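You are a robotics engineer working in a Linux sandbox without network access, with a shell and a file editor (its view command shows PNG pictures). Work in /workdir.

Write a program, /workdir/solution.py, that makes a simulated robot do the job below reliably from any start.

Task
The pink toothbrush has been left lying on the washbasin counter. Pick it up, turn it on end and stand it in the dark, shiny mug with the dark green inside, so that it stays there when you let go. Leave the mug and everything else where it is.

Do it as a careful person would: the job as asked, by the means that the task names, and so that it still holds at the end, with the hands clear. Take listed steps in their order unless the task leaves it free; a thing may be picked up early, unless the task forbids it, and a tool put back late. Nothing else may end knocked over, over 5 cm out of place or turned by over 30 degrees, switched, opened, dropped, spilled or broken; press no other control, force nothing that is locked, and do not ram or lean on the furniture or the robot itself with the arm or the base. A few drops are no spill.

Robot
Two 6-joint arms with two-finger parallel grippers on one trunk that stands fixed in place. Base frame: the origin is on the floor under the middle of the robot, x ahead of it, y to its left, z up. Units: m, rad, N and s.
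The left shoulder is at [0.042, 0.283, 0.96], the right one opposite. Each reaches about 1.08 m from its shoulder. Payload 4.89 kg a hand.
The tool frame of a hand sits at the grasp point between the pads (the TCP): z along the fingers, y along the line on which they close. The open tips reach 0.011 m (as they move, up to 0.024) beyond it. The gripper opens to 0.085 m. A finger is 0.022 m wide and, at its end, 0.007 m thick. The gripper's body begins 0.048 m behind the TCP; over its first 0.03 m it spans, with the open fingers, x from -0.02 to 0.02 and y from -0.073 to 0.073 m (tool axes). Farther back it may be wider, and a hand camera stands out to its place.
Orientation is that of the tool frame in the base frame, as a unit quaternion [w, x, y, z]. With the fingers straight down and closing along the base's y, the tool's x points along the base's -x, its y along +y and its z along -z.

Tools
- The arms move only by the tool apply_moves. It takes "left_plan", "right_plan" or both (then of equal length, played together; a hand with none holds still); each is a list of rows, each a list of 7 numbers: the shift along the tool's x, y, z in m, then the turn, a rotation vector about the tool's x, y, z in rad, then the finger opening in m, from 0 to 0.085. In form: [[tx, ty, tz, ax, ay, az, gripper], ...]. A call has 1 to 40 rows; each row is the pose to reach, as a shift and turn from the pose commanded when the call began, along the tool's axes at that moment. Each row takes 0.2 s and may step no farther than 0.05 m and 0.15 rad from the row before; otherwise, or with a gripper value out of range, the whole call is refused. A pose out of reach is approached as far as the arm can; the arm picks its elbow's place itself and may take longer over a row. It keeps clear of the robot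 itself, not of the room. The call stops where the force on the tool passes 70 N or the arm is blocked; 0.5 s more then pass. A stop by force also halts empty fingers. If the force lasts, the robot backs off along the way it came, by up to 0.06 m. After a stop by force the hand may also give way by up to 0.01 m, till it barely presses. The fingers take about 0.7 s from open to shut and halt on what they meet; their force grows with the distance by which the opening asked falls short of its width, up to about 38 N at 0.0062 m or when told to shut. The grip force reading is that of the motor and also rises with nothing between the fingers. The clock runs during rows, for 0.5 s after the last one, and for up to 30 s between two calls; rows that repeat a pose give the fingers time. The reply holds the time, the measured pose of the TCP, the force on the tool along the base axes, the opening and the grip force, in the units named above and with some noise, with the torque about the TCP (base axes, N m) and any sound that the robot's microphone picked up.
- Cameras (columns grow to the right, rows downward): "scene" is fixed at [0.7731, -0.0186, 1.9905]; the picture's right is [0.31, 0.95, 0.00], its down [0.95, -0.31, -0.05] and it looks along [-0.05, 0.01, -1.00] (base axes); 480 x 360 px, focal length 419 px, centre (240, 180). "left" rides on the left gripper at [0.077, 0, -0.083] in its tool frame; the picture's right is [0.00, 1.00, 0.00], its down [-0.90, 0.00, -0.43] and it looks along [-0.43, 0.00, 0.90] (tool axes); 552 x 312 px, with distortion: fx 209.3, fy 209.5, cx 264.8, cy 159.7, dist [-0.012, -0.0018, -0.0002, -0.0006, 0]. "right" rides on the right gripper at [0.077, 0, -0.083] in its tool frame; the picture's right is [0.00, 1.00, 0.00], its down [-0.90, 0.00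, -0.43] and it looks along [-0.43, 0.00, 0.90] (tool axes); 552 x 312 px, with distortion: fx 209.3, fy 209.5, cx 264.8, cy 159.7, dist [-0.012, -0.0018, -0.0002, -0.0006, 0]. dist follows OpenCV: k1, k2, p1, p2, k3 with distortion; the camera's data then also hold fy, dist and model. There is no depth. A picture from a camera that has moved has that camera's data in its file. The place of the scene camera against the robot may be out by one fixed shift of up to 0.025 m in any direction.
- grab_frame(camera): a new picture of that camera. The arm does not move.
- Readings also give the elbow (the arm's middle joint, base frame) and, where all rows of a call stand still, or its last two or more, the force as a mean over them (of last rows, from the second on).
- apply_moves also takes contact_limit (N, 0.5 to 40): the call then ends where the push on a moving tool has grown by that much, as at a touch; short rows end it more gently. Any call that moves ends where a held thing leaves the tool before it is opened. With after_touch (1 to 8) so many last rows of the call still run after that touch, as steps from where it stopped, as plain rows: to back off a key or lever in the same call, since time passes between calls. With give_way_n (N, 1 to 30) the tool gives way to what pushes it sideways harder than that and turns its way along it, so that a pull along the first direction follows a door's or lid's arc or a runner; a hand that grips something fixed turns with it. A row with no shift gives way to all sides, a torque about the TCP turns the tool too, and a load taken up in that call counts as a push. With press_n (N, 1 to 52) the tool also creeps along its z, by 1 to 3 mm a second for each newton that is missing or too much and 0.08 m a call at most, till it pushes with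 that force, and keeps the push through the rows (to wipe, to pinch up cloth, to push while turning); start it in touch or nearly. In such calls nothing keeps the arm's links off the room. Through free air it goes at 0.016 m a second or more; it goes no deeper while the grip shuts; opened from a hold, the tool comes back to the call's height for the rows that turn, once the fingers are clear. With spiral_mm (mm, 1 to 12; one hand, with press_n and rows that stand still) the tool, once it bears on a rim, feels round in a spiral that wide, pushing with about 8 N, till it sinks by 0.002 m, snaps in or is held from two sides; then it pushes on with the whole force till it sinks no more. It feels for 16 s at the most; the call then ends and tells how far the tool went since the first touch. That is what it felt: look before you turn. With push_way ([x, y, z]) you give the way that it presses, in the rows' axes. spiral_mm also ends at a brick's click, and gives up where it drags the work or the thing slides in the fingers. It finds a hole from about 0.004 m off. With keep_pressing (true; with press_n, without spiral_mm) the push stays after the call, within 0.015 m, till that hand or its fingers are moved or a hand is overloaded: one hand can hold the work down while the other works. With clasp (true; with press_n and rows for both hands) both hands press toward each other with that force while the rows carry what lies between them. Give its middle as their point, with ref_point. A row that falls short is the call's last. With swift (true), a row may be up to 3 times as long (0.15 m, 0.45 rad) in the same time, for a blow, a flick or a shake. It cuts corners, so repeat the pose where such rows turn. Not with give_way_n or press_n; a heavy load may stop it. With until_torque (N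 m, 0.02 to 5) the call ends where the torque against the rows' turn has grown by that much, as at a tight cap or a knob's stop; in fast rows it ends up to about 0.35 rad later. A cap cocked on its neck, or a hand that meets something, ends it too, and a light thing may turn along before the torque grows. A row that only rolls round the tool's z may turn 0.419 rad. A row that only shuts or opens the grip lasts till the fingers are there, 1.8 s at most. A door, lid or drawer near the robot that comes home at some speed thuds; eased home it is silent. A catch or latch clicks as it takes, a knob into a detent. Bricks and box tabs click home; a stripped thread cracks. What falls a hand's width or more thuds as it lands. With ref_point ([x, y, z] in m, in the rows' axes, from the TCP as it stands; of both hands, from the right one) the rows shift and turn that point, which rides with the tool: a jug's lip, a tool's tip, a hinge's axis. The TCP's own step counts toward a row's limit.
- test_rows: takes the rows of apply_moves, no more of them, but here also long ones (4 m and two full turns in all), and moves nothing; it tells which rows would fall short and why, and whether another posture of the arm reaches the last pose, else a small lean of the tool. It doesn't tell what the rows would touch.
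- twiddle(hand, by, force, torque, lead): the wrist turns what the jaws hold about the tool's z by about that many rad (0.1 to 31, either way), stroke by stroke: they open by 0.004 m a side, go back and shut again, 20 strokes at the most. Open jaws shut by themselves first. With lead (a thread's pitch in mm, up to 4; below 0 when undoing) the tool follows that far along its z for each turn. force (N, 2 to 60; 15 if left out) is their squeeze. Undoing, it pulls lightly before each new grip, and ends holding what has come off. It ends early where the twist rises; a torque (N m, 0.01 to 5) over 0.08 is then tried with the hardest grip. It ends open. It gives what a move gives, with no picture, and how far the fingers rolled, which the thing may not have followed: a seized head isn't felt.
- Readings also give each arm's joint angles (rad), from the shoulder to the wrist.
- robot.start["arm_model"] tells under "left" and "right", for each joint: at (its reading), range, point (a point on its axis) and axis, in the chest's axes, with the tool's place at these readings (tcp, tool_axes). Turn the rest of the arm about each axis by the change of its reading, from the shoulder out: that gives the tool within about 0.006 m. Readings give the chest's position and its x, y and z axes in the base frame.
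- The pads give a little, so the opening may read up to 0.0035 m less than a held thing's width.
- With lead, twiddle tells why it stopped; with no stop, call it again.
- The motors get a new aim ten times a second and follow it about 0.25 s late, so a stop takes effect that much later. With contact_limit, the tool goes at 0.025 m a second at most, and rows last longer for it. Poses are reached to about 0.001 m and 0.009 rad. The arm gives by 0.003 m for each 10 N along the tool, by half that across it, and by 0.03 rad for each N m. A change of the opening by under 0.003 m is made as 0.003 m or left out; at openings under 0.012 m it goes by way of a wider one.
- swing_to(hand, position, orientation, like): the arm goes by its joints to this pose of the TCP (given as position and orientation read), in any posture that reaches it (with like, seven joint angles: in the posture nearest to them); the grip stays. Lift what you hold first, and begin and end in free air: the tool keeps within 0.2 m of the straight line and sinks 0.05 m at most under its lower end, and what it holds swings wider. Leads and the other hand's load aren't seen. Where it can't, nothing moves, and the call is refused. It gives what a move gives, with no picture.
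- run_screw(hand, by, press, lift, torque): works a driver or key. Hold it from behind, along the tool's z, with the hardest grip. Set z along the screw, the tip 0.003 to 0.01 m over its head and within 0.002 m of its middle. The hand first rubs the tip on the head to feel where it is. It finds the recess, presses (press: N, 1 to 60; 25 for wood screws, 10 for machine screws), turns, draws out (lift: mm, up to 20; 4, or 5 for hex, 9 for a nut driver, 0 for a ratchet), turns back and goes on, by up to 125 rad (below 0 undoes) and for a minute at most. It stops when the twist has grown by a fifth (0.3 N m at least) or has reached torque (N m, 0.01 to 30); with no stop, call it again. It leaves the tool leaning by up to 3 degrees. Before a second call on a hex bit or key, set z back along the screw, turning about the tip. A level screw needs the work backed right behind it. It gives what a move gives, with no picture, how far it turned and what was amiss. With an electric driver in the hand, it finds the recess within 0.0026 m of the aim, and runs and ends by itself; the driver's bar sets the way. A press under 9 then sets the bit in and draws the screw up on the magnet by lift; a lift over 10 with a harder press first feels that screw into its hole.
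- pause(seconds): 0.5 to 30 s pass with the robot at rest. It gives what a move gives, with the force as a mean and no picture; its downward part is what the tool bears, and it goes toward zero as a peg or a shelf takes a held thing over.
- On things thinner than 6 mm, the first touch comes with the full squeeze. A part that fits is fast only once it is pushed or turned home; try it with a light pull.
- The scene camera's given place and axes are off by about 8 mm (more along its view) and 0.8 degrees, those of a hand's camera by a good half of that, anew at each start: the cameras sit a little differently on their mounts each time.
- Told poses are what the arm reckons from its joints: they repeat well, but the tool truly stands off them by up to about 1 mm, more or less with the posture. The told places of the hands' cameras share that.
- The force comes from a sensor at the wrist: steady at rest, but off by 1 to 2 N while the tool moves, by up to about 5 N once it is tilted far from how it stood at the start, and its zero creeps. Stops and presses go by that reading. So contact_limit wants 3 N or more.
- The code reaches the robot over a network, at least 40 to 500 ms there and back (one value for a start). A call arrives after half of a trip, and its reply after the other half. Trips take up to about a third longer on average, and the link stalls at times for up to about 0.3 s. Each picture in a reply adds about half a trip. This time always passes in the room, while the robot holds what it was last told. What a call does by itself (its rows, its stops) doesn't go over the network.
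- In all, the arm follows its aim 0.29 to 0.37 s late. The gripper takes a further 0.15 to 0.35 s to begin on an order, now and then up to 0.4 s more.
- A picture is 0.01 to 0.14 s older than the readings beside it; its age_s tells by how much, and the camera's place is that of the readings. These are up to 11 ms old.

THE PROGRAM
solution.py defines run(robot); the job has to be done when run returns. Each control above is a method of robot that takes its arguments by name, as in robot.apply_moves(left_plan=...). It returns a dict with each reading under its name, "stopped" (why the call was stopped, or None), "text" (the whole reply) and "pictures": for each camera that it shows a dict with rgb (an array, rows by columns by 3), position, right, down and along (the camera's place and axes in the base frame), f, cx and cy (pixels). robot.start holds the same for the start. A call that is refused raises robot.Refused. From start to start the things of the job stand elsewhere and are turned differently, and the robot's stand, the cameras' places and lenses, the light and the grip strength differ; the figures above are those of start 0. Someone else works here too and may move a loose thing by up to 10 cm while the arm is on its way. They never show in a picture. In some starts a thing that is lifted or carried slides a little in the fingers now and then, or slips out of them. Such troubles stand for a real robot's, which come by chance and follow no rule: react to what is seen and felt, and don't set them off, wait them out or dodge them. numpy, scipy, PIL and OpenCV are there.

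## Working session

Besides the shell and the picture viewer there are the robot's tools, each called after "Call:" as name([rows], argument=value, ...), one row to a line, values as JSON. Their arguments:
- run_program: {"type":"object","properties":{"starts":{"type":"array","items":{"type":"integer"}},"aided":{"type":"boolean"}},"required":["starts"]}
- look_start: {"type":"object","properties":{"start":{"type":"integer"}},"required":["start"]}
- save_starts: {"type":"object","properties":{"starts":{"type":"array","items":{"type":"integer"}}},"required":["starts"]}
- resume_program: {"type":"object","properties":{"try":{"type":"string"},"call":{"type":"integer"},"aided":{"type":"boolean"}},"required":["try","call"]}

Start 0 reads:
time_s: 0.0
left_position: [0.5128, 0.2264, 1.1842]
left_orientation: [0.0, 0.0, 1.0, 0.0]
left_force: [0.0, 0.0, 0.0]
left_moment: [0.0, 0.0, 0.0]
left_finger_gap: 0.0853
left_gripper_force: 0.0
left_joint angles: [0.127, -0.038, 0.0, 1.503, 1.464, 1.571, 0.127]
left_elbow: [0.0431, 0.4149, 1.3851]
right_position: [0.503, -0.2467, 1.1773]
right_orientation: [0.0, 0.0, 1.0, 0.0]
right_force: [0.0, 0.0, 0.0]
right_moment: [0.0, 0.0, 0.0]
right_finger_gap: 0.0853
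right_gripper_force: 0.0
right_joint angles: [0.087, -0.079, 0.0, 1.559, 1.478, 1.571, 0.087]
right_elbow: [0.026, -0.416, 1.384]
chest position: [-0.0001, 0.0001, 0.9599]
chest axes: [[1.0, 0.0, 0.0], [0.0, 1.0, 0.0], [0.0, 0.0, 1.0]]
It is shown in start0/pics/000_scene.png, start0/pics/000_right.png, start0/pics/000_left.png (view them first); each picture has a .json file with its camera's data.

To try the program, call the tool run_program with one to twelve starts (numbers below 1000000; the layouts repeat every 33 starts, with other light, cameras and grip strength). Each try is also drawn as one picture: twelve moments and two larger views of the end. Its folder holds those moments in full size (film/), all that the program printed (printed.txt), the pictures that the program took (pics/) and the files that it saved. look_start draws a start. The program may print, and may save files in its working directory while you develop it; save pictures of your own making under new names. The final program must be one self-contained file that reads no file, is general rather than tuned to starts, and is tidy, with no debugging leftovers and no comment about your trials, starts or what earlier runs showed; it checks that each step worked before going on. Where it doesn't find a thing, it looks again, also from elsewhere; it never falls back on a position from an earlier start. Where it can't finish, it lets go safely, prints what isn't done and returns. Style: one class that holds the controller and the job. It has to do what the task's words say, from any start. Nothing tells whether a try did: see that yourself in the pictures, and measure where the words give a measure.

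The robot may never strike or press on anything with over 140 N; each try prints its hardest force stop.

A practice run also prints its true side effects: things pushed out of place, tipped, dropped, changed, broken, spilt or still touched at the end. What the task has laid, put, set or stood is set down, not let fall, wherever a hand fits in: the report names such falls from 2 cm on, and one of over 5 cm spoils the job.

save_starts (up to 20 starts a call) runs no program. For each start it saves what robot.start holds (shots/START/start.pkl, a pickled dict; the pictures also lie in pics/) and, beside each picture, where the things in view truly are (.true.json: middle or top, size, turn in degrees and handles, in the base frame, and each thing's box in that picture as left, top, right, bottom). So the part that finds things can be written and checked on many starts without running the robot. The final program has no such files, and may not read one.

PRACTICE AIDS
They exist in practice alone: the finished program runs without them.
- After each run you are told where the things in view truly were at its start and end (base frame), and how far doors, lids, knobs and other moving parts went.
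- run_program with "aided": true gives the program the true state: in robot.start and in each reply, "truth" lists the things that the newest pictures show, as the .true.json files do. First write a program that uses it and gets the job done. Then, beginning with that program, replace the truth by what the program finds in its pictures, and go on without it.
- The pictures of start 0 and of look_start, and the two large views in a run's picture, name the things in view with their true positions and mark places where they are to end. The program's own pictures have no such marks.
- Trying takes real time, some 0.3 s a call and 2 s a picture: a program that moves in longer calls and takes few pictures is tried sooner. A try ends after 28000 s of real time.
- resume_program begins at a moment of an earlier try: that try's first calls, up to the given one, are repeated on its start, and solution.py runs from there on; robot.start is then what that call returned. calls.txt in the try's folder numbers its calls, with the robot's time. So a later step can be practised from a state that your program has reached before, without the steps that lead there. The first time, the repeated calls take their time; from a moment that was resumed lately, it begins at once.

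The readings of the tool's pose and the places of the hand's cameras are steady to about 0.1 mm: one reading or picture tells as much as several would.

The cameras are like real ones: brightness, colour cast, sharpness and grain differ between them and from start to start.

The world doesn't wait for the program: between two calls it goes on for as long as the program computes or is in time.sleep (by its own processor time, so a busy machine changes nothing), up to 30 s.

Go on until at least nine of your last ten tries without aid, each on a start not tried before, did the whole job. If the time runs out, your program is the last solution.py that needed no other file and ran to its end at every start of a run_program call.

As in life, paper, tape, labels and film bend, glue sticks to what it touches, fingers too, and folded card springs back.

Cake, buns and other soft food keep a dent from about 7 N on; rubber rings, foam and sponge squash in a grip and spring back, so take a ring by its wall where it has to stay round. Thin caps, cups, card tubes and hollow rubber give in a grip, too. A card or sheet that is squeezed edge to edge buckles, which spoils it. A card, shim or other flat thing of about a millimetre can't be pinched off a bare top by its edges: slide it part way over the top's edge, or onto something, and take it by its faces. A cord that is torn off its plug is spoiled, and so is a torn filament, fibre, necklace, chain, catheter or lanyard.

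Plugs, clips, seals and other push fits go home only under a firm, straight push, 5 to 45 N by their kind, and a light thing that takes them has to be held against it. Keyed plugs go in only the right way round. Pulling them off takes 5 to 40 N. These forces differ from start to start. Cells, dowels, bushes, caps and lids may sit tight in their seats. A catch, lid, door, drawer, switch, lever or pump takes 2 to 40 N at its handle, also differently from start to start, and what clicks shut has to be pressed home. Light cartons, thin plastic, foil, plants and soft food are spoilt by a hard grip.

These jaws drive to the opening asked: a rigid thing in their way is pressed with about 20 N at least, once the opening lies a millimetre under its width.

```bash
cd /workdir; ls -laR . | head -50; cat start0/pics/*.json
```

```text
.:
total 16
drwxr-xr-x  4 agent agent 4096 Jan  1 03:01 .
drwxr-xr-x 22 root  root  4096 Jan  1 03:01 ..
drwxr-xr-x  2 agent agent 4096 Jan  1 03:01 pics
drwxr-xr-x  3 agent agent 4096 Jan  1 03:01 start0

./pics:
total 8
drwxr-xr-x 2 agent agent 4096 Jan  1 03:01 .
drwxr-xr-x 4 agent agent 4096 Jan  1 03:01 ..

./start0:
total 12
drwxr-xr-x 3 agent agent 4096 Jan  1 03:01 .
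drwxr-xr-x 4 agent agent 4096 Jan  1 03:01 ..
drwxr-xr-x 2 agent agent 4096 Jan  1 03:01 pics

./start0/pics:
total 716
drwxr-xr-x 2 agent agent   4096 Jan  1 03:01 .
drwxr-xr-x 3 agent agent   4096 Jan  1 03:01 ..
-rw-r--r-- 1 agent agent    275 Jan  1  1970 000_left.json
-rw-r--r-- 1 agent agent 207857 Jan  1  1970 000_left.png
-rw-r--r-- 1 agent agent    271 Jan  1  1970 000_right.json
-rw-r--r-- 1 agent agent 245591 Jan  1  1970 000_right.png
-rw-r--r-- 1 agent agent    198 Jan  1  1970 000_scene.json
-rw-r--r-- 1 agent agent 255954 Jan  1  1970 000_scene.png
{"position": [0.4363, 0.2268, 1.2679], "right": [0.0006, 1.0, 0.0018], "down": [0.9025, -0.0012, 0.4308], "along": [0.4308, 0.0013, -0.9025], "f": 209.3, "cx": 264.8, "cy": 159.7, "fy": 209.5, "dist": [-0.012, -0.0018, -0.0002, -0.0006, 0], "model": "radial", "age_s": 0.109}{"position": [0.426, -0.2465, 1.2611], "right": [0.0, 1.0, 0.0011], "down": [0.9026, -0.0005, 0.4304], "along": [0.4304, 0.001, -0.9026], "f": 209.3, "cx": 264.8, "cy": 159.7, "fy": 209.5, "dist": [-0.012, -0.0018, -0.0002, -0.0006, 0], "model": "radial", "age_s": 0.109}{"position": [0.7731, -0.0186, 1.9905], "right": [0.3112, 0.9504, 0.0], "down": [0.9493, -0.3108, -0.0475], "along": [-0.0451, 0.0148, -0.9989], "f": 419.1, "cx": 240.0, "cy": 180.0, "age_s": 0.112}
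```

View /workdir/start0/pics/000_scene.png

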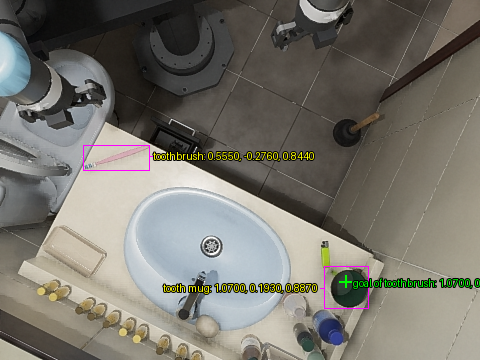

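View /workdir/start0/pics/000_right.png

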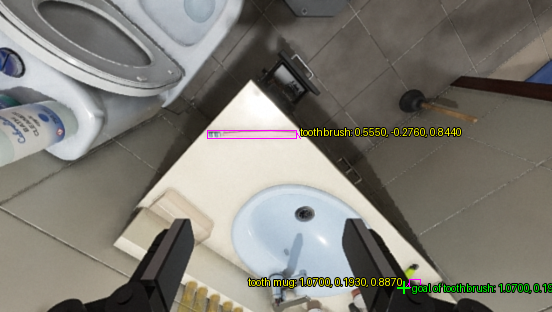

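View /workdir/start0/pics/000_left.png

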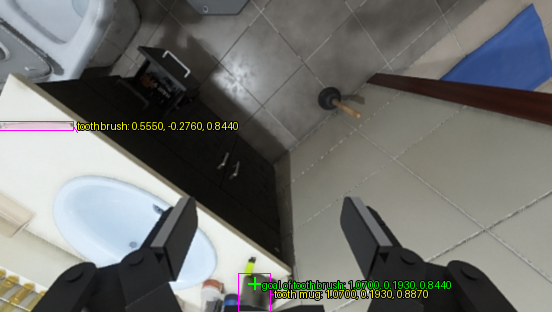

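Call:
save_starts(starts=[0,1,2,3,4,5,6,7,8,9,10,11,12,13,14,15,16,17,18,19])

```text
shots/0: start.pkl, pics/000_scene.true.json, pics/000_right.true.json, pics/000_left.true.json
shots/1: start.pkl, pics/000_scene.true.json, pics/000_right.true.json, pics/000_left.true.json
shots/2: start.pkl, pics/000_scene.true.json, pics/000_right.true.json, pics/000_left.true.json
shots/3: start.pkl, pics/000_scene.true.json, pics/000_right.true.json, pics/000_left.true.json
shots/4: start.pkl, pics/000_scene.true.json, pics/000_right.true.json, pics/000_left.true.json
shots/5: start.pkl, pics/000_scene.true.json, pics/000_right.true.json, pics/000_left.true.json
shots/6: start.pkl, pics/000_scene.true.json, pics/000_right.true.json, pics/000_left.true.json
shots/7: start.pkl, pics/000_scene.true.json, pics/000_right.true.json, pics/000_left.true.json
shots/8: start.pkl, pics/000_scene.true.json, pics/000_right.true.json, pics/000_left.true.json
shots/9: start.pkl, pics/000_scene.true.json, pics/000_right.true.json, pics/000_left.true.json
shots/10: start.pkl, pics/000_scene.true.json, pics/000_right.true.json, pics/000_left.true.json
shots/11: start.pkl, pics/000_scene.true.json, pics/000_right.true.json, pics/000_left.true.json
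shots/12: start.pkl, pics/000_scene.true.json, pics/000_right.true.json, pics/000_left.true.json
shots/13: start.pkl, pics/000_scene.true.json, pics/000_right.true.json, pics/000_left.true.json
shots/14: start.pkl, pics/000_scene.true.json, pics/000_right.true.json, pics/000_left.true.json
shots/15: start.pkl, pics/000_scene.true.json, pics/000_right.true.json, pics/000_left.true.json
shots/16: start.pkl, pics/000_scene.true.json, pics/000_right.true.json, pics/000_left.true.json
shots/17: start.pkl, pics/000_scene.true.json, pics/000_right.true.json, pics/000_left.true.json
shots/18: start.pkl, pics/000_scene.true.json, pics/000_right.true.json, pics/000_left.true.json
shots/19: start.pkl, pics/000_scene.true.json, pics/000_right.true.json, pics/000_left.true.json
```

```bash
cd /workdir; ls -R shots | head -40; nproc; free -g; python3 -c "import cv2, scipy, numpy; print(cv2.__version__, scipy.__version__, numpy.__version__)"; pip list 2>/dev/null
```

```text
shots:
0
1
10
11
12
13
14
15
16
17
18
19
2
3
4
5
6
7
8
9

shots/0:
pics
start.pkl

shots/0/pics:
000_left.json
000_left.png
000_left.true.json
000_right.json
000_right.png
000_right.true.json
000_scene.json
000_scene.png
000_scene.true.json

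shots/1:
pics
start.pkl
2
               total        used        free      shared  buff/cache   available
Mem:               3           0           3           0           0           3
Swap:              0           0           0
4.12.0 1.16.1 2.3.5
```

```bash
cd /workdir; cat shots/0/pics/*.true.json; echo; python3 -c "
import pickle
s=pickle.load(open('shots/0/start.pkl','rb'))
for k,v in s.items():
    if k=='pictures':
        for c,p in v.items(): print(c,{kk:(vv.shape if kk=='rgb' else vv) for kk,vv in p.items()})
    else: print(k,repr(v))
"
```

```text
{"time_s": 0.0, "things": [{"name": "toothbrush", "centre": [0.555, -0.276, 0.844], "size": [0.184, 0.014, 0.015], "yaw": -90.0, "tilt": 0, "foot_top_z": [0.837, 0.852], "box": [-16, 121, 73, 130]}, {"name": "tooth mug", "centre": [1.07, 0.193, 0.887], "size": [0.094, 0.094, 0.1], "yaw": -51.0, "tilt": 0, "foot_top_z": [0.837, 0.937], "box": [238, 273, 270, 311]}]}{"time_s": 0.0, "things": [{"name": "toothbrush", "centre": [0.555, -0.276, 0.844], "size": [0.184, 0.014, 0.015], "yaw": -90.0, "tilt": 0, "foot_top_z": [0.837, 0.852], "box": [207, 130, 296, 138]}, {"name": "tooth mug", "centre": [1.07, 0.193, 0.887], "size": [0.094, 0.094, 0.1], "yaw": -51.0, "tilt": 0, "foot_top_z": [0.837, 0.937], "box": [409, 279, 420, 287]}]}{"time_s": 0.0, "things": [{"name": "toothbrush", "centre": [0.555, -0.276, 0.844], "size": [0.184, 0.014, 0.015], "yaw": -90.0, "tilt": 0, "foot_top_z": [0.837, 0.852], "box": [83, 145, 149, 170]}, {"name": "tooth mug", "centre": [1.07, 0.193, 0.887], "size": [0.094, 0.094, 0.1], "yaw": -51.0, "tilt": 0, "foot_top_z": [0.837, 0.937], "box": [324, 266, 368, 308]}]}
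stopped None
text 'time_s: 0.0\nleft_position: [0.5128, 0.2264, 1.1842]\nleft_orientation: [0.0, 0.0, 1.0, 0.0]\nleft_force: [0.0, 0.0, 0.0]\nleft_moment: [0.0, 0.0, 0.0]\nleft_finger_gap: 0.0853\nleft_gripper_force: 0.0\nleft_joint angles: [0.127, -0.038, 0.0, 1.503, 1.464, 1.571, 0.127]\nleft_elbow: [0.0431, 0.4149, 1.3851]\nright_position: [0.503, -0.2467, 1.1773]\nright_orientation: [0.0, 0.0, 1.0, 0.0]\nright_force: [0.0, 0.0, 0.0]\nright_moment: [0.0, 0.0, 0.0]\nright_finger_gap: 0.0853\nright_gripper_force: 0.0\nright_joint angles: [0.087, -0.079, 0.0, 1.559, 1.478, 1.571, 0.087]\nright_elbow: [0.026, -0.416, 1.384]\nchest position: [-0.0001, 0.0001, 0.9599]\nchest axes: [[1.0, 0.0, 0.0], [0.0, 1.0, 0.0], [0.0, 0.0, 1.0]]'
time_s 0.0
left_position [0.5128, 0.2264, 1.1842]
left_orientation [0.0, 0.0, 1.0, 0.0]
left_force [0.0, 0.0, 0.0]
left_moment [0.0, 0.0, 0.0]
left_finger_gap 0.0853
left_gripper_force 0.0
left_joint angles [0.127, -0.038, 0.0, 1.503, 1.464, 1.571, 0.127]
left_elbow [0.0431, 0.4149, 1.3851]
right_position [0.503, -0.2467, 1.1773]
right_orientation [0.0, 0.0, 1.0, 0.0]
right_force [0.0, 0.0, 0.0]
right_moment [0.0, 0.0, 0.0]
right_finger_gap 0.0853
right_gripper_force 0.0
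right_joint angles [0.087, -0.079, 0.0, 1.559, 1.478, 1.571, 0.087]
right_elbow [0.026, -0.416, 1.384]
chest position [-0.0001, 0.0001, 0.9599]
chest axes [[1.0, 0.0, 0.0], [0.0, 1.0, 0.0], [0.0, 0.0, 1.0]]
scene {'position': array([ 0.7731, -0.0186,  1.9905]), 'right': array([0.3112, 0.9504, 0.    ]), 'down': array([ 0.9493, -0.3108, -0.0475]), 'along': array([-0.0451,  0.0148, -0.9989]), 'f': 419.1, 'cx': 240.0, 'cy': 180.0, 'age_s': 0.112, 'rgb': (360, 480, 3)}
right {'position': array([ 0.426 , -0.2465,  1.2611]), 'right': array([0.    , 1.    , 0.0011]), 'down': array([ 9.026e-01, -5.000e-04,  4.304e-01]), 'along': array([ 0.4304,  0.001 , -0.9026]), 'f': 209.3, 'cx': 264.8, 'cy': 159.7, 'fy': 209.5, 'dist': array([-0.012 , -0.0018, -0.0002, -0.0006,  0.    ]), 'model': 'radial', 'age_s': 0.109, 'rgb': (312, 552, 3)}
left {'position': array([0.4363, 0.2268, 1.2679]), 'right': array([6.0e-04, 1.0e+00, 1.8e-03]), 'down': array([ 0.9025, -0.0012,  0.4308]), 'along': array([ 0.4308,  0.0013, -0.9025]), 'f': 209.3, 'cx': 264.8, 'cy': 159.7, 'fy': 209.5, 'dist': array([-0.012 , -0.0018, -0.0002, -0.0006,  0.    ]), 'model': 'radial', 'age_s': 0.109, 'rgb': (312, 552, 3)}
arm_model {'left': {'at': [0.12811, -0.0377, 0.0, 1.50203, 1.46451, 1.5708, 0.12793], 'range': [[-2.96706, 2.96706], [-1.65806, 1.95477], [0.0, 0.0], [0.03491, 2.86234], [-1.15192, 4.76475], [-2.96706, 2.96706], [-3.05433, 3.05433]], 'point': [[0.06, 0.42, 0.0], [0.0424, 0.2831, 0.0], [0.0424, 0.2831, 0.0], [0.0432, 0.4151, 0.4247], [0.4298, 0.3653, 0.4664], [0.4136, 0.2393, 0.4664], [0.5128, 0.2265, 0.3664]], 'axis': [[0.0, 0.0, -1.0], [0.1278, 0.9918, 0.0], [0.0, 0.0, 0.0], [0.1278, 0.9918, 0.0], [-0.1278, -0.9918, 0.0], [0.9918, -0.1278, 0.0003], [-0.0003, 0.0, 1.0]], 'slides': [False, False, False, False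, False, False, False], 'tcp': [0.5128, 0.2265, 0.2243], 'tool_axes': [[-1.0, 0.0003, -0.0003], [0.0003, 1.0, 0.0], [0.0003, 0.0, -1.0]]}, 'right': {'at': [0.08779, -0.07941, 0.0, 1.55858, 1.47882, 1.57115, 0.08709], 'range': [[-2.96706, 2.96706], [-1.65806, 1.95477], [0.0, 0.0], [0.03491, 2.86234], [-1.15192, 4.76475], [-2.96706, 2.96706], [-3.05433, 3.05433]], 'point': [[0.06, -0.42, 0.0], [0.0479, -0.2825, 0.0], [0.0479, -0.2825, 0.0], [0.0258, -0.416, 0.4237], [0.4147, -0.3818, 0.4595], [0.4036, -0.2552, 0.4595], [0.5031, -0.2465, 0.3595]], 'axis': [[0.0, 0.0, 1.0], [-0.0877, 0.9961, 0.0], [0.0, 0.0, 0.0], [-0.0877, 0.9961, 0.0], [0.0877, -0.9961, 0.0], [-0.9961, -0.0877, 0.0003], [-0.0003, -0.0004, -1.0]], 'slides': [False, False, False, False, False, False, False], 'tcp': [0.5031, -0.2466, 0.2174], 'tool_axes': [[-1.0, -0.0007, 0.0003], [-0.0007, 1.0, -0.0004], [-0.0003, -0.0004, -1.0]]}}
```

```bash
cd /workdir; mkdir -p dev; python3 -c "
import cv2, numpy as np
for g in range(0,20,6):
    ims=[]
    for i in range(g,g+6):
        im=cv2.imread(f'shots/{i}/pics/000_scene.png') if i<20 else np.zeros((360,480,3),np.uint8)
        im=cv2.resize(im,(640,480),interpolation=cv2.INTER_CUBIC)
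        cv2.putText(im,str(i),(5,25),0,0.9,(0,255,255),2)
        ims.append(im)
    cv2.imwrite(f'dev/m{g}.png',np.vstack([np.hstack(ims[:3]),np.hstack(ims[3:])]))
import json
for i in range(20):
    print(i, open(f'shots/{i}/pics/000_scene.true.json').read())
"
```

```text
0 {"time_s": 0.0, "things": [{"name": "toothbrush", "centre": [0.555, -0.276, 0.844], "size": [0.184, 0.014, 0.015], "yaw": -90.0, "tilt": 0, "foot_top_z": [0.837, 0.852], "box": [83, 145, 149, 170]}, {"name": "tooth mug", "centre": [1.07, 0.193, 0.887], "size": [0.094, 0.094, 0.1], "yaw": -51.0, "tilt": 0, "foot_top_z": [0.837, 0.937], "box": [324, 266, 368, 308]}]}
1 {"time_s": 0.0, "things": [{"name": "toothbrush", "centre": [0.554, -0.271, 0.844], "size": [0.184, 0.014, 0.015], "yaw": -32.0, "tilt": 0, "foot_top_z": [0.837, 0.852], "box": [172, 110, 212, 135]}, {"name": "tooth mug", "centre": [1.079, 0.167, 0.887], "size": [0.094, 0.094, 0.1], "yaw": 135.0, "tilt": 0, "foot_top_z": [0.837, 0.937], "box": [224, 286, 255, 319]}, {"name": "bath cleaner bottle cap", "centre": [0.527, -0.678, 1.058], "size": [0.038, 0.038, 0.016], "yaw": -150.0, "tilt": 0, "foot_top_z": [1.05, 1.066], "box": [74, 38, 88, 50]}, {"name": "hair oil vial", "centre": [0.826, -0.491, 0.976], "size": [0.026, 0.026, 0.079], "yaw": 135.0, "tilt": 0, "foot_top_z": [0.937, 1.016], "box": [84, 139, 101, 153]}, {"name": "hair oil vial", "centre": [0.847, -0.47, 0.976], "size": [0.026, 0.026, 0.079], "yaw": 105.0, "tilt": 0, "foot_top_z": [0.937, 1.016], "box": [86, 147, 103, 161]}, {"name": "hair oil vial", "centre": [0.894, -0.422, 0.976], "size": [0.026, 0.026, 0.079], "yaw": 75.0, "tilt": 0, "foot_top_z": [0.937, 1.016], "box": [90, 165, 108, 178]}, {"name": "toothbrush dish", "centre": [0.762, -0.451, 0.859], "size": [0.15, 0.075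, 0.045], "yaw": -141.0, "tilt": 0, "foot_top_z": [0.837, 0.882], "box": [110, 127, 139, 169]}, {"name": "tile cleaner trigger", "centre": [0.533, -0.737, 1.059], "moves": "turns", "axis": [-0.71, 0.71, 0.0], "pivot": [0.529, -0.741, 1.087], "now": -0.0, "shut_open": [0.0, 22.0], "box": [63, 35, 71, 47]}, {"name": "hair oil vial", "centre": [0.916, -0.4, 0.976], "size": [0.026, 0.026, 0.079], "yaw": 45.0, "tilt": 0, "foot_top_z": [0.937, 1.016], "box": [93, 173, 110, 186]}, {"name": "bath cleaner bottle", "centre": [0.527, -0.678, 0.946], "size": [0.08, 0.08, 0.233], "yaw": -150.0, "tilt": 0, "foot_top_z": [0.83, 1.063], "box": [78, 43, 118, 91]}]}
2 {"time_s": 0.0, "things": [{"name": "toothbrush", "centre": [0.589, -0.251, 0.844], "size": [0.184, 0.014, 0.015], "yaw": -39.0, "tilt": 0, "foot_top_z": [0.837, 0.852], "box": [94, 131, 132, 191]}, {"name": "tooth mug", "centre": [1.079, 0.238, 0.887], "size": [0.094, 0.094, 0.1], "yaw": 135.0, "tilt": 0, "foot_top_z": [0.837, 0.937], "box": [324, 278, 373, 322]}, {"name": "hair oil vial", "centre": [0.826, -0.42, 0.976], "size": [0.026, 0.026, 0.079], "yaw": 135.0, "tilt": 0, "foot_top_z": [0.937, 1.016], "box": [23, 248, 49, 261]}, {"name": "hair oil vial", "centre": [0.847, -0.399, 0.976], "size": [0.026, 0.026, 0.079], "yaw": 105.0, "tilt": 0, "foot_top_z": [0.937, 1.016], "box": [34, 255, 60, 270]}]}
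3 {"time_s": 0.0, "things": [{"name": "toothbrush", "centre": [0.662, -0.245, 0.844], "size": [0.184, 0.014, 0.015], "yaw": -89.0, "tilt": 0, "foot_top_z": [0.837, 0.852], "box": [229, 255, 255, 304]}, {"name": "tooth mug", "centre": [1.079, 0.238, 0.887], "size": [0.094, 0.094, 0.1], "yaw": 135.0, "tilt": 0, "foot_top_z": [0.837, 0.937], "box": [271, 93, 298, 126]}, {"name": "hair oil vial", "centre": [0.826, -0.42, 0.976], "size": [0.026, 0.026, 0.079], "yaw": 135.0, "tilt": 0, "foot_top_z": [0.937, 1.016], "box": [310, 306, 324, 320]}, {"name": "hair oil vial", "centre": [0.847, -0.399, 0.976], "size": [0.026, 0.026, 0.079], "yaw": 105.0, "tilt": 0, "foot_top_z": [0.937, 1.016], "box": [313, 297, 327, 310]}, {"name": "toothbrush dish", "centre": [0.762, -0.38, 0.859], "size": [0.15, 0.075, 0.045], "yaw": -141.0, "tilt": 0, "foot_top_z": [0.837, 0.882], "box": [268, 278, 305, 331]}, {"name": "hair oil vial", "centre": [0.894, -0.351, 0.976], "size": [0.026, 0.026, 0.079], "yaw": 75.0, "tilt": 0, "foot_top_z": [0.937, 1.016], "box": [318, 276, 333, 287]}, {"name": "bath cleaner bottle", "centre": [0.527, -0.607, 0.946], "size": [0.08, 0.08, 0.233], "yaw": -150.0, "tilt": 0, "foot_top_z": [0.83, 1.063]}, {"name": "hair oil vial", "centre": [0.916, -0.33, 0.976], "size": [0.026, 0.026, 0.079], "yaw": 45.0, "tilt": 0, "foot_top_z": [0.937, 1.016], "box": [321, 266, 335, 277]}, {"name": "hair oil vial", "centre": [0.944, -0.302, 0.976], "size": [0.026, 0.026, 0.079], "yaw": 15.0, "tilt": 0, "foot_top_z": [0.937, 1.016], "box": [324, 255, 339, 264]}]}
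4 {"time_s": 0.0, "things": [{"name": "toothbrush", "centre": [0.54, -0.293, 0.844], "size": [0.184, 0.014, 0.015], "yaw": -38.0, "tilt": 0, "foot_top_z": [0.837, 0.852], "box": [216, 99, 261, 103]}, {"name": "tooth mug", "centre": [1.044, 0.202, 0.887], "size": [0.094, 0.094, 0.1], "yaw": 135.0, "tilt": 0, "foot_top_z": [0.837, 0.937], "box": [197, 267, 224, 298]}, {"name": "bath cleaner bottle cap", "centre": [0.491, -0.643, 1.058], "size": [0.038, 0.038, 0.016], "yaw": -150.0, "tilt": 0, "foot_top_z": [1.05, 1.066]}, {"name": "hair oil vial", "centre": [0.791, -0.455, 0.976], "size": [0.026, 0.026, 0.079], "yaw": 135.0, "tilt": 0, "foot_top_z": [0.937, 1.016], "box": [150, 88, 162, 102]}, {"name": "hair oil vial", "centre": [0.812, -0.434, 0.976], "size": [0.026, 0.026, 0.079], "yaw": 105.0, "tilt": 0, "foot_top_z": [0.937, 1.016], "box": [148, 96, 161, 110]}]}
5 {"time_s": 0.0, "things": [{"name": "toothbrush", "centre": [0.591, -0.291, 0.844], "size": [0.184, 0.014, 0.015], "yaw": 148.0, "tilt": 0, "foot_top_z": [0.837, 0.852], "box": [164, 115, 205, 139]}, {"name": "tooth mug", "centre": [1.079, 0.238, 0.887], "size": [0.094, 0.094, 0.1], "yaw": 135.0, "tilt": 0, "foot_top_z": [0.837, 0.937], "box": [234, 291, 263, 324]}, {"name": "bath cleaner bottle cap", "centre": [0.527, -0.607, 1.058], "size": [0.038, 0.038, 0.016], "yaw": -150.0, "tilt": 0, "foot_top_z": [1.05, 1.066], "box": [99, 44, 111, 56]}, {"name": "tile cleaner trigger", "centre": [0.533, -0.666, 1.059], "moves": "turns", "axis": [-0.71, 0.71, 0.0], "pivot": [0.529, -0.67, 1.087], "now": -0.0, "shut_open": [0.0, 22.0]}, {"name": "hair oil vial", "centre": [0.826, -0.42, 0.976], "size": [0.026, 0.026, 0.079], "yaw": 135.0, "tilt": 0, "foot_top_z": [0.937, 1.016], "box": [105, 144, 121, 156]}, {"name": "bath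 cleaner bottle", "centre": [0.527, -0.607, 0.946], "size": [0.08, 0.08, 0.233], "yaw": -150.0, "tilt": 0, "foot_top_z": [0.83, 1.063], "box": [102, 50, 137, 94]}]}
6 {"time_s": 0.0, "things": [{"name": "toothbrush", "centre": [0.56, -0.184, 0.844], "size": [0.184, 0.014, 0.015], "yaw": 14.0, "tilt": 0, "foot_top_z": [0.837, 0.852], "box": [181, 100, 193, 143]}, {"name": "tooth mug", "centre": [1.079, 0.238, 0.887], "size": [0.094, 0.094, 0.1], "yaw": 135.0, "tilt": 0, "foot_top_z": [0.837, 0.937], "box": [213, 284, 244, 317]}, {"name": "bath cleaner bottle cap", "centre": [0.527, -0.607, 1.058], "size": [0.038, 0.038, 0.016], "yaw": -150.0, "tilt": 0, "foot_top_z": [1.05, 1.066], "box": [64, 30, 77, 43]}, {"name": "hair oil vial", "centre": [0.826, -0.42, 0.976], "size": [0.026, 0.026, 0.079], "yaw": 135.0, "tilt": 0, "foot_top_z": [0.937, 1.016], "box": [73, 134, 91, 149]}, {"name": "hair oil vial", "centre": [0.847, -0.399, 0.976], "size": [0.026, 0.026, 0.079], "yaw": 105.0, "tilt": 0, "foot_top_z": [0.937, 1.016], "box": [75, 142, 93, 157]}]}
7 {"time_s": 0.0, "things": [{"name": "toothbrush", "centre": [0.564, -0.224, 0.844], "size": [0.184, 0.014, 0.015], "yaw": -116.0, "tilt": 0, "foot_top_z": [0.837, 0.852], "box": [267, 89, 271, 140]}, {"name": "tooth mug", "centre": [1.079, 0.238, 0.887], "size": [0.094, 0.094, 0.1], "yaw": 135.0, "tilt": 0, "foot_top_z": [0.837, 0.937], "box": [147, 302, 187, 342]}]}
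8 {"time_s": 0.0, "things": [{"name": "toothbrush", "centre": [0.698, -0.392, 0.844], "size": [0.184, 0.014, 0.015], "yaw": 55.0, "tilt": 0, "foot_top_z": [0.837, 0.852], "box": [161, 130, 180, 177]}, {"name": "tooth mug", "centre": [0.933, 0.141, 0.887], "size": [0.094, 0.094, 0.1], "yaw": -48.0, "tilt": 0, "foot_top_z": [0.837, 0.937], "box": [244, 284, 275, 320]}, {"name": "bath cleaner bottle cap", "centre": [0.527, -0.678, 1.058], "size": [0.038, 0.038, 0.016], "yaw": -150.0, "tilt": 0, "foot_top_z": [1.05, 1.066], "box": [104, 33, 119, 47]}]}
9 {"time_s": 0.0, "things": [{"name": "toothbrush", "centre": [0.535, -0.139, 0.844], "size": [0.184, 0.014, 0.015], "yaw": 64.0, "tilt": 0, "foot_top_z": [0.837, 0.852], "box": [133, 136, 185, 159]}, {"name": "tooth mug", "centre": [1.008, 0.238, 0.887], "size": [0.094, 0.094, 0.1], "yaw": 135.0, "tilt": 0, "foot_top_z": [0.837, 0.937], "box": [274, 276, 310, 313]}]}
10 {"time_s": 0.0, "things": [{"name": "toothbrush", "centre": [0.606, -0.284, 0.844], "size": [0.184, 0.014, 0.015], "yaw": -69.0, "tilt": 0, "foot_top_z": [0.837, 0.852], "box": [163, 100, 216, 106]}, {"name": "tooth mug", "centre": [1.079, 0.238, 0.887], "size": [0.094, 0.094, 0.1], "yaw": 135.0, "tilt": 0, "foot_top_z": [0.837, 0.937], "box": [267, 284, 301, 321]}, {"name": "bath cleaner bottle cap", "centre": [0.527, -0.607, 1.058], "size": [0.038, 0.038, 0.016], "yaw": -150.0, "tilt": 0, "foot_top_z": [1.05, 1.066], "box": [83, 2, 98, 17]}, {"name": "hair oil vial", "centre": [0.826, -0.42, 0.976], "size": [0.026, 0.026, 0.079], "yaw": 135.0, "tilt": 0, "foot_top_z": [0.937, 1.016], "box": [101, 122, 119, 137]}, {"name": "hair oil vial", "centre": [0.847, -0.399, 0.976], "size": [0.026, 0.026, 0.079], "yaw": 105.0, "tilt": 0, "foot_top_z": [0.937, 1.016], "box":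 [104, 131, 121, 147]}, {"name": "toothbrush dish", "centre": [0.762, -0.38, 0.859], "size": [0.15, 0.075, 0.045], "yaw": -141.0, "tilt": 0, "foot_top_z": [0.837, 0.882], "box": [126, 106, 159, 155]}, {"name": "hair oil vial", "centre": [0.894, -0.351, 0.976], "size": [0.026, 0.026, 0.079], "yaw": 75.0, "tilt": 0, "foot_top_z": [0.937, 1.016], "box": [111, 152, 128, 167]}]}
11 {"time_s": 0.0, "things": [{"name": "toothbrush", "centre": [0.274, -0.494, 0.844], "size": [0.184, 0.014, 0.015], "yaw": 65.0, "tilt": 0, "foot_top_z": [0.837, 0.852], "box": [159, 144, 196, 147]}, {"name": "tooth mug", "centre": [0.981, -0.545, 0.887], "size": [0.094, 0.094, 0.1], "yaw": 90.0, "tilt": 0, "foot_top_z": [0.837, 0.937], "box": [219, 276, 242, 305]}, {"name": "bath cleaner bottle cap", "centre": [-0.007, -0.752, 1.058], "size": [0.038, 0.038, 0.016], "yaw": 165.0, "tilt": 0, "foot_top_z": [1.05, 1.066], "box": [75, 93, 85, 103]}, {"name": "bath cleaner bottle", "centre": [-0.007, -0.752, 0.946], "size": [0.08, 0.08, 0.233], "yaw": 165.0, "tilt": 0, "foot_top_z": [0.83, 1.063], "box": [79, 96, 116, 127]}, {"name": "hair oil vial", "centre": [0.337, -0.831, 0.976], "size": [0.026, 0.026, 0.079], "yaw": 90.0, "tilt": 0, "foot_top_z": [0.937, 1.016], "box": [96, 180, 111, 187]}, {"name": "hair oil vial", "centre": [0.367, -0.831, 0.976], "size": [0.026, 0.026, 0.079], "yaw": 60.0, "tilt": 0, "foot_top_z": [0.937, 1.016], "box": [98, 186, 114, 194]}, {"name": "tile cleaner spray", "centre": [-0.072, -0.798, 0.97], "size": [0.09, 0.05, 0.281], "yaw": -180.0, "tilt": 0, "foot_top_z": [0.83, 1.111], "box": [58, 92, 87, 108]}, {"name": "hair oil vial", "centre": [0.434, -0.831, 0.976], "size": [0.026, 0.026, 0.079], "yaw": 30.0, "tilt": 0, "foot_top_z": [0.937, 1.016], "box": [104, 201, 119,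 207]}, {"name": "toothbrush dish", "centre": [0.32, -0.758, 0.859], "size": [0.15, 0.075, 0.045], "yaw": 174.0, "tilt": 0, "foot_top_z": [0.837, 0.882], "box": [116, 159, 143, 194]}]}
12 {"time_s": 0.0, "things": [{"name": "toothbrush", "centre": [0.571, -0.122, 0.844], "size": [0.184, 0.014, 0.015], "yaw": -56.0, "tilt": 0, "foot_top_z": [0.837, 0.852], "box": [288, 130, 331, 184]}, {"name": "tooth mug", "centre": [1.044, 0.273, 0.887], "size": [0.094, 0.094, 0.1], "yaw": 135.0, "tilt": 0, "foot_top_z": [0.837, 0.937], "box": [77, 272, 129, 321]}]}
13 {"time_s": 0.0, "things": [{"name": "toothbrush", "centre": [0.61, -0.296, 0.844], "size": [0.184, 0.014, 0.015], "yaw": -72.0, "tilt": 0, "foot_top_z": [0.837, 0.852], "box": [158, 130, 203, 134]}, {"name": "tooth mug", "centre": [1.079, 0.238, 0.887], "size": [0.094, 0.094, 0.1], "yaw": 135.0, "tilt": 0, "foot_top_z": [0.837, 0.937], "box": [258, 279, 287, 311]}, {"name": "hair oil vial", "centre": [0.826, -0.42, 0.976], "size": [0.026, 0.026, 0.079], "yaw": 135.0, "tilt": 0, "foot_top_z": [0.937, 1.016], "box": [111, 157, 126, 167]}, {"name": "hair oil vial", "centre": [0.847, -0.399, 0.976], "size": [0.026, 0.026, 0.079], "yaw": 105.0, "tilt": 0, "foot_top_z": [0.937, 1.016], "box": [114, 165, 129, 176]}, {"name": "bath cleaner bottle cap", "centre": [0.527, -0.607, 1.058], "size": [0.038, 0.038, 0.016], "yaw": -150.0, "tilt": 0, "foot_top_z": [1.05, 1.066], "box": [87, 54, 100, 66]}, {"name": "hair oil vial", "centre": [0.894, -0.351, 0.976], "size": [0.026, 0.026, 0.079], "yaw": 75.0, "tilt": 0, "foot_top_z": [0.937, 1.016], "box": [121, 182, 136, 191]}, {"name": "toothbrush dish", "centre": [0.762, -0.38, 0.859], "size": [0.15, 0.075, 0.045], "yaw": -141.0, "tilt": 0, "foot_top_z": [0.837, 0.882], "box": [130, 137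, 161, 179]}, {"name": "hair oil vial", "centre": [0.916, -0.33, 0.976], "size": [0.026, 0.026, 0.079], "yaw": 45.0, "tilt": 0, "foot_top_z": [0.937, 1.016], "box": [124, 190, 139, 200]}, {"name": "hair oil vial", "centre": [0.944, -0.302, 0.976], "size": [0.026, 0.026, 0.079], "yaw": 15.0, "tilt": 0, "foot_top_z": [0.937, 1.016], "box": [129, 201, 143, 210]}, {"name": "bath cleaner bottle", "centre": [0.527, -0.607, 0.946], "size": [0.08, 0.08, 0.233], "yaw": -150.0, "tilt": 0, "foot_top_z": [0.83, 1.063], "box": [92, 61, 129, 101]}, {"name": "hair oil vial", "centre": [0.973, -0.273, 0.976], "size": [0.026, 0.026, 0.079], "yaw": -15.0, "tilt": 0, "foot_top_z": [0.937, 1.016], "box": [134, 212, 148, 220]}]}
14 {"time_s": 0.0, "things": [{"name": "toothbrush", "centre": [0.564, -0.202, 0.844], "size": [0.184, 0.014, 0.015], "yaw": 26.0, "tilt": 0, "foot_top_z": [0.837, 0.852], "box": [283, 130, 342, 150]}, {"name": "tooth mug", "centre": [1.079, 0.238, 0.887], "size": [0.094, 0.094, 0.1], "yaw": 135.0, "tilt": 0, "foot_top_z": [0.837, 0.937], "box": [79, 241, 124, 279]}]}
15 {"time_s": 0.0, "things": [{"name": "toothbrush", "centre": [0.655, -0.14, 0.844], "size": [0.184, 0.014, 0.015], "yaw": -103.0, "tilt": 0, "foot_top_z": [0.837, 0.852], "box": [273, 74, 283, 142]}, {"name": "tooth mug", "centre": [1.09, 0.312, 0.887], "size": [0.094, 0.094, 0.1], "yaw": -43.0, "tilt": 0, "foot_top_z": [0.837, 0.937], "box": [79, 291, 133, 339]}]}
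16 {"time_s": 0.0, "things": [{"name": "toothbrush", "centre": [0.59, -0.098, 0.844], "size": [0.184, 0.014, 0.015], "yaw": 138.0, "tilt": 0, "foot_top_z": [0.837, 0.852], "box": [177, 135, 221, 158]}, {"name": "tooth mug", "centre": [0.984, 0.336, 0.887], "size": [0.094, 0.094, 0.1], "yaw": 45.0, "tilt": 0, "foot_top_z": [0.837, 0.937], "box": [256, 279, 285, 314]}]}
17 {"time_s": 0.0, "things": [{"name": "toothbrush", "centre": [0.628, -0.211, 0.844], "size": [0.184, 0.014, 0.015], "yaw": -51.0, "tilt": 0, "foot_top_z": [0.837, 0.852], "box": [108, 169, 147, 234]}, {"name": "tooth mug", "centre": [1.079, 0.238, 0.887], "size": [0.094, 0.094, 0.1], "yaw": 135.0, "tilt": 0, "foot_top_z": [0.837, 0.937], "box": [348, 275, 399, 318]}, {"name": "hair oil vial", "centre": [0.826, -0.42, 0.976], "size": [0.026, 0.026, 0.079], "yaw": 135.0, "tilt": 0, "foot_top_z": [0.937, 1.016], "box": [41, 309, 67, 325]}, {"name": "hair oil vial", "centre": [0.847, -0.399, 0.976], "size": [0.026, 0.026, 0.079], "yaw": 105.0, "tilt": 0, "foot_top_z": [0.937, 1.016], "box": [55, 314, 80, 331]}, {"name": "toothbrush dish", "centre": [0.762, -0.38, 0.859], "size": [0.15, 0.075, 0.045], "yaw": -141.0, "tilt": 0, "foot_top_z": [0.837, 0.882], "box": [44, 252, 116, 307]}, {"name": "bath cleaner bottle", "centre": [0.527, -0.607, 0.946], "size": [0.08, 0.08, 0.233], "yaw": -150.0, "tilt": 0, "foot_top_z": [0.83, 1.063]}, {"name": "hair oil vial", "centre": [0.894, -0.351, 0.976], "size": [0.026, 0.026, 0.079], "yaw": 75.0, "tilt": 0, "foot_top_z": [0.937, 1.016], "box": [85, 325, 108, 343]}, {"name": "hair oil vial", "centre": [0.916, -0.33, 0.976], "size": [0.026, 0.026, 0.079], "yaw": 45.0, "tilt": 0, "foot_top_z": [0.937, 1.016], "box": [99, 330, 121, 348]}, {"name": "hair oil vial", "centre": [0.944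, -0.302, 0.976], "size": [0.026, 0.026, 0.079], "yaw": 15.0, "tilt": 0, "foot_top_z": [0.937, 1.016], "box": [117, 337, 137, 355]}]}
18 {"time_s": 0.0, "things": [{"name": "toothbrush", "centre": [0.533, -0.206, 0.844], "size": [0.184, 0.014, 0.015], "yaw": 2.0, "tilt": 0, "foot_top_z": [0.837, 0.852], "box": [303, 220, 326, 280]}, {"name": "tooth mug", "centre": [1.079, 0.238, 0.887], "size": [0.094, 0.094, 0.1], "yaw": 135.0, "tilt": 0, "foot_top_z": [0.837, 0.937], "box": [128, 98, 161, 136]}, {"name": "bath cleaner bottle cap", "centre": [0.527, -0.607, 1.058], "size": [0.038, 0.038, 0.016], "yaw": -150.0, "tilt": 0, "foot_top_z": [1.05, 1.066]}, {"name": "hair oil vial", "centre": [0.826, -0.42, 0.976], "size": [0.026, 0.026, 0.079], "yaw": 135.0, "tilt": 0, "foot_top_z": [0.937, 1.016], "box": [355, 120, 369, 141]}]}
19 {"time_s": 0.0, "things": [{"name": "toothbrush", "centre": [0.629, -0.274, 0.844], "size": [0.184, 0.014, 0.015], "yaw": 132.0, "tilt": 0, "foot_top_z": [0.837, 0.852], "box": [288, 57, 334, 113]}, {"name": "tooth mug", "centre": [1.079, 0.238, 0.887], "size": [0.094, 0.094, 0.1], "yaw": 135.0, "tilt": 0, "foot_top_z": [0.837, 0.937], "box": [94, 254, 141, 296]}, {"name": "hair oil vial", "centre": [0.826, -0.42, 0.976], "size": [0.026, 0.026, 0.079], "yaw": 135.0, "tilt": 0, "foot_top_z": [0.937, 1.016], "box": [234, 0, 245, 15]}, {"name": "hair oil vial", "centre": [0.847, -0.399, 0.976], "size": [0.026, 0.026, 0.079], "yaw": 105.0, "tilt": 0, "foot_top_z": [0.937, 1.016], "box": [224, 0, 235, 23]}]}
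```

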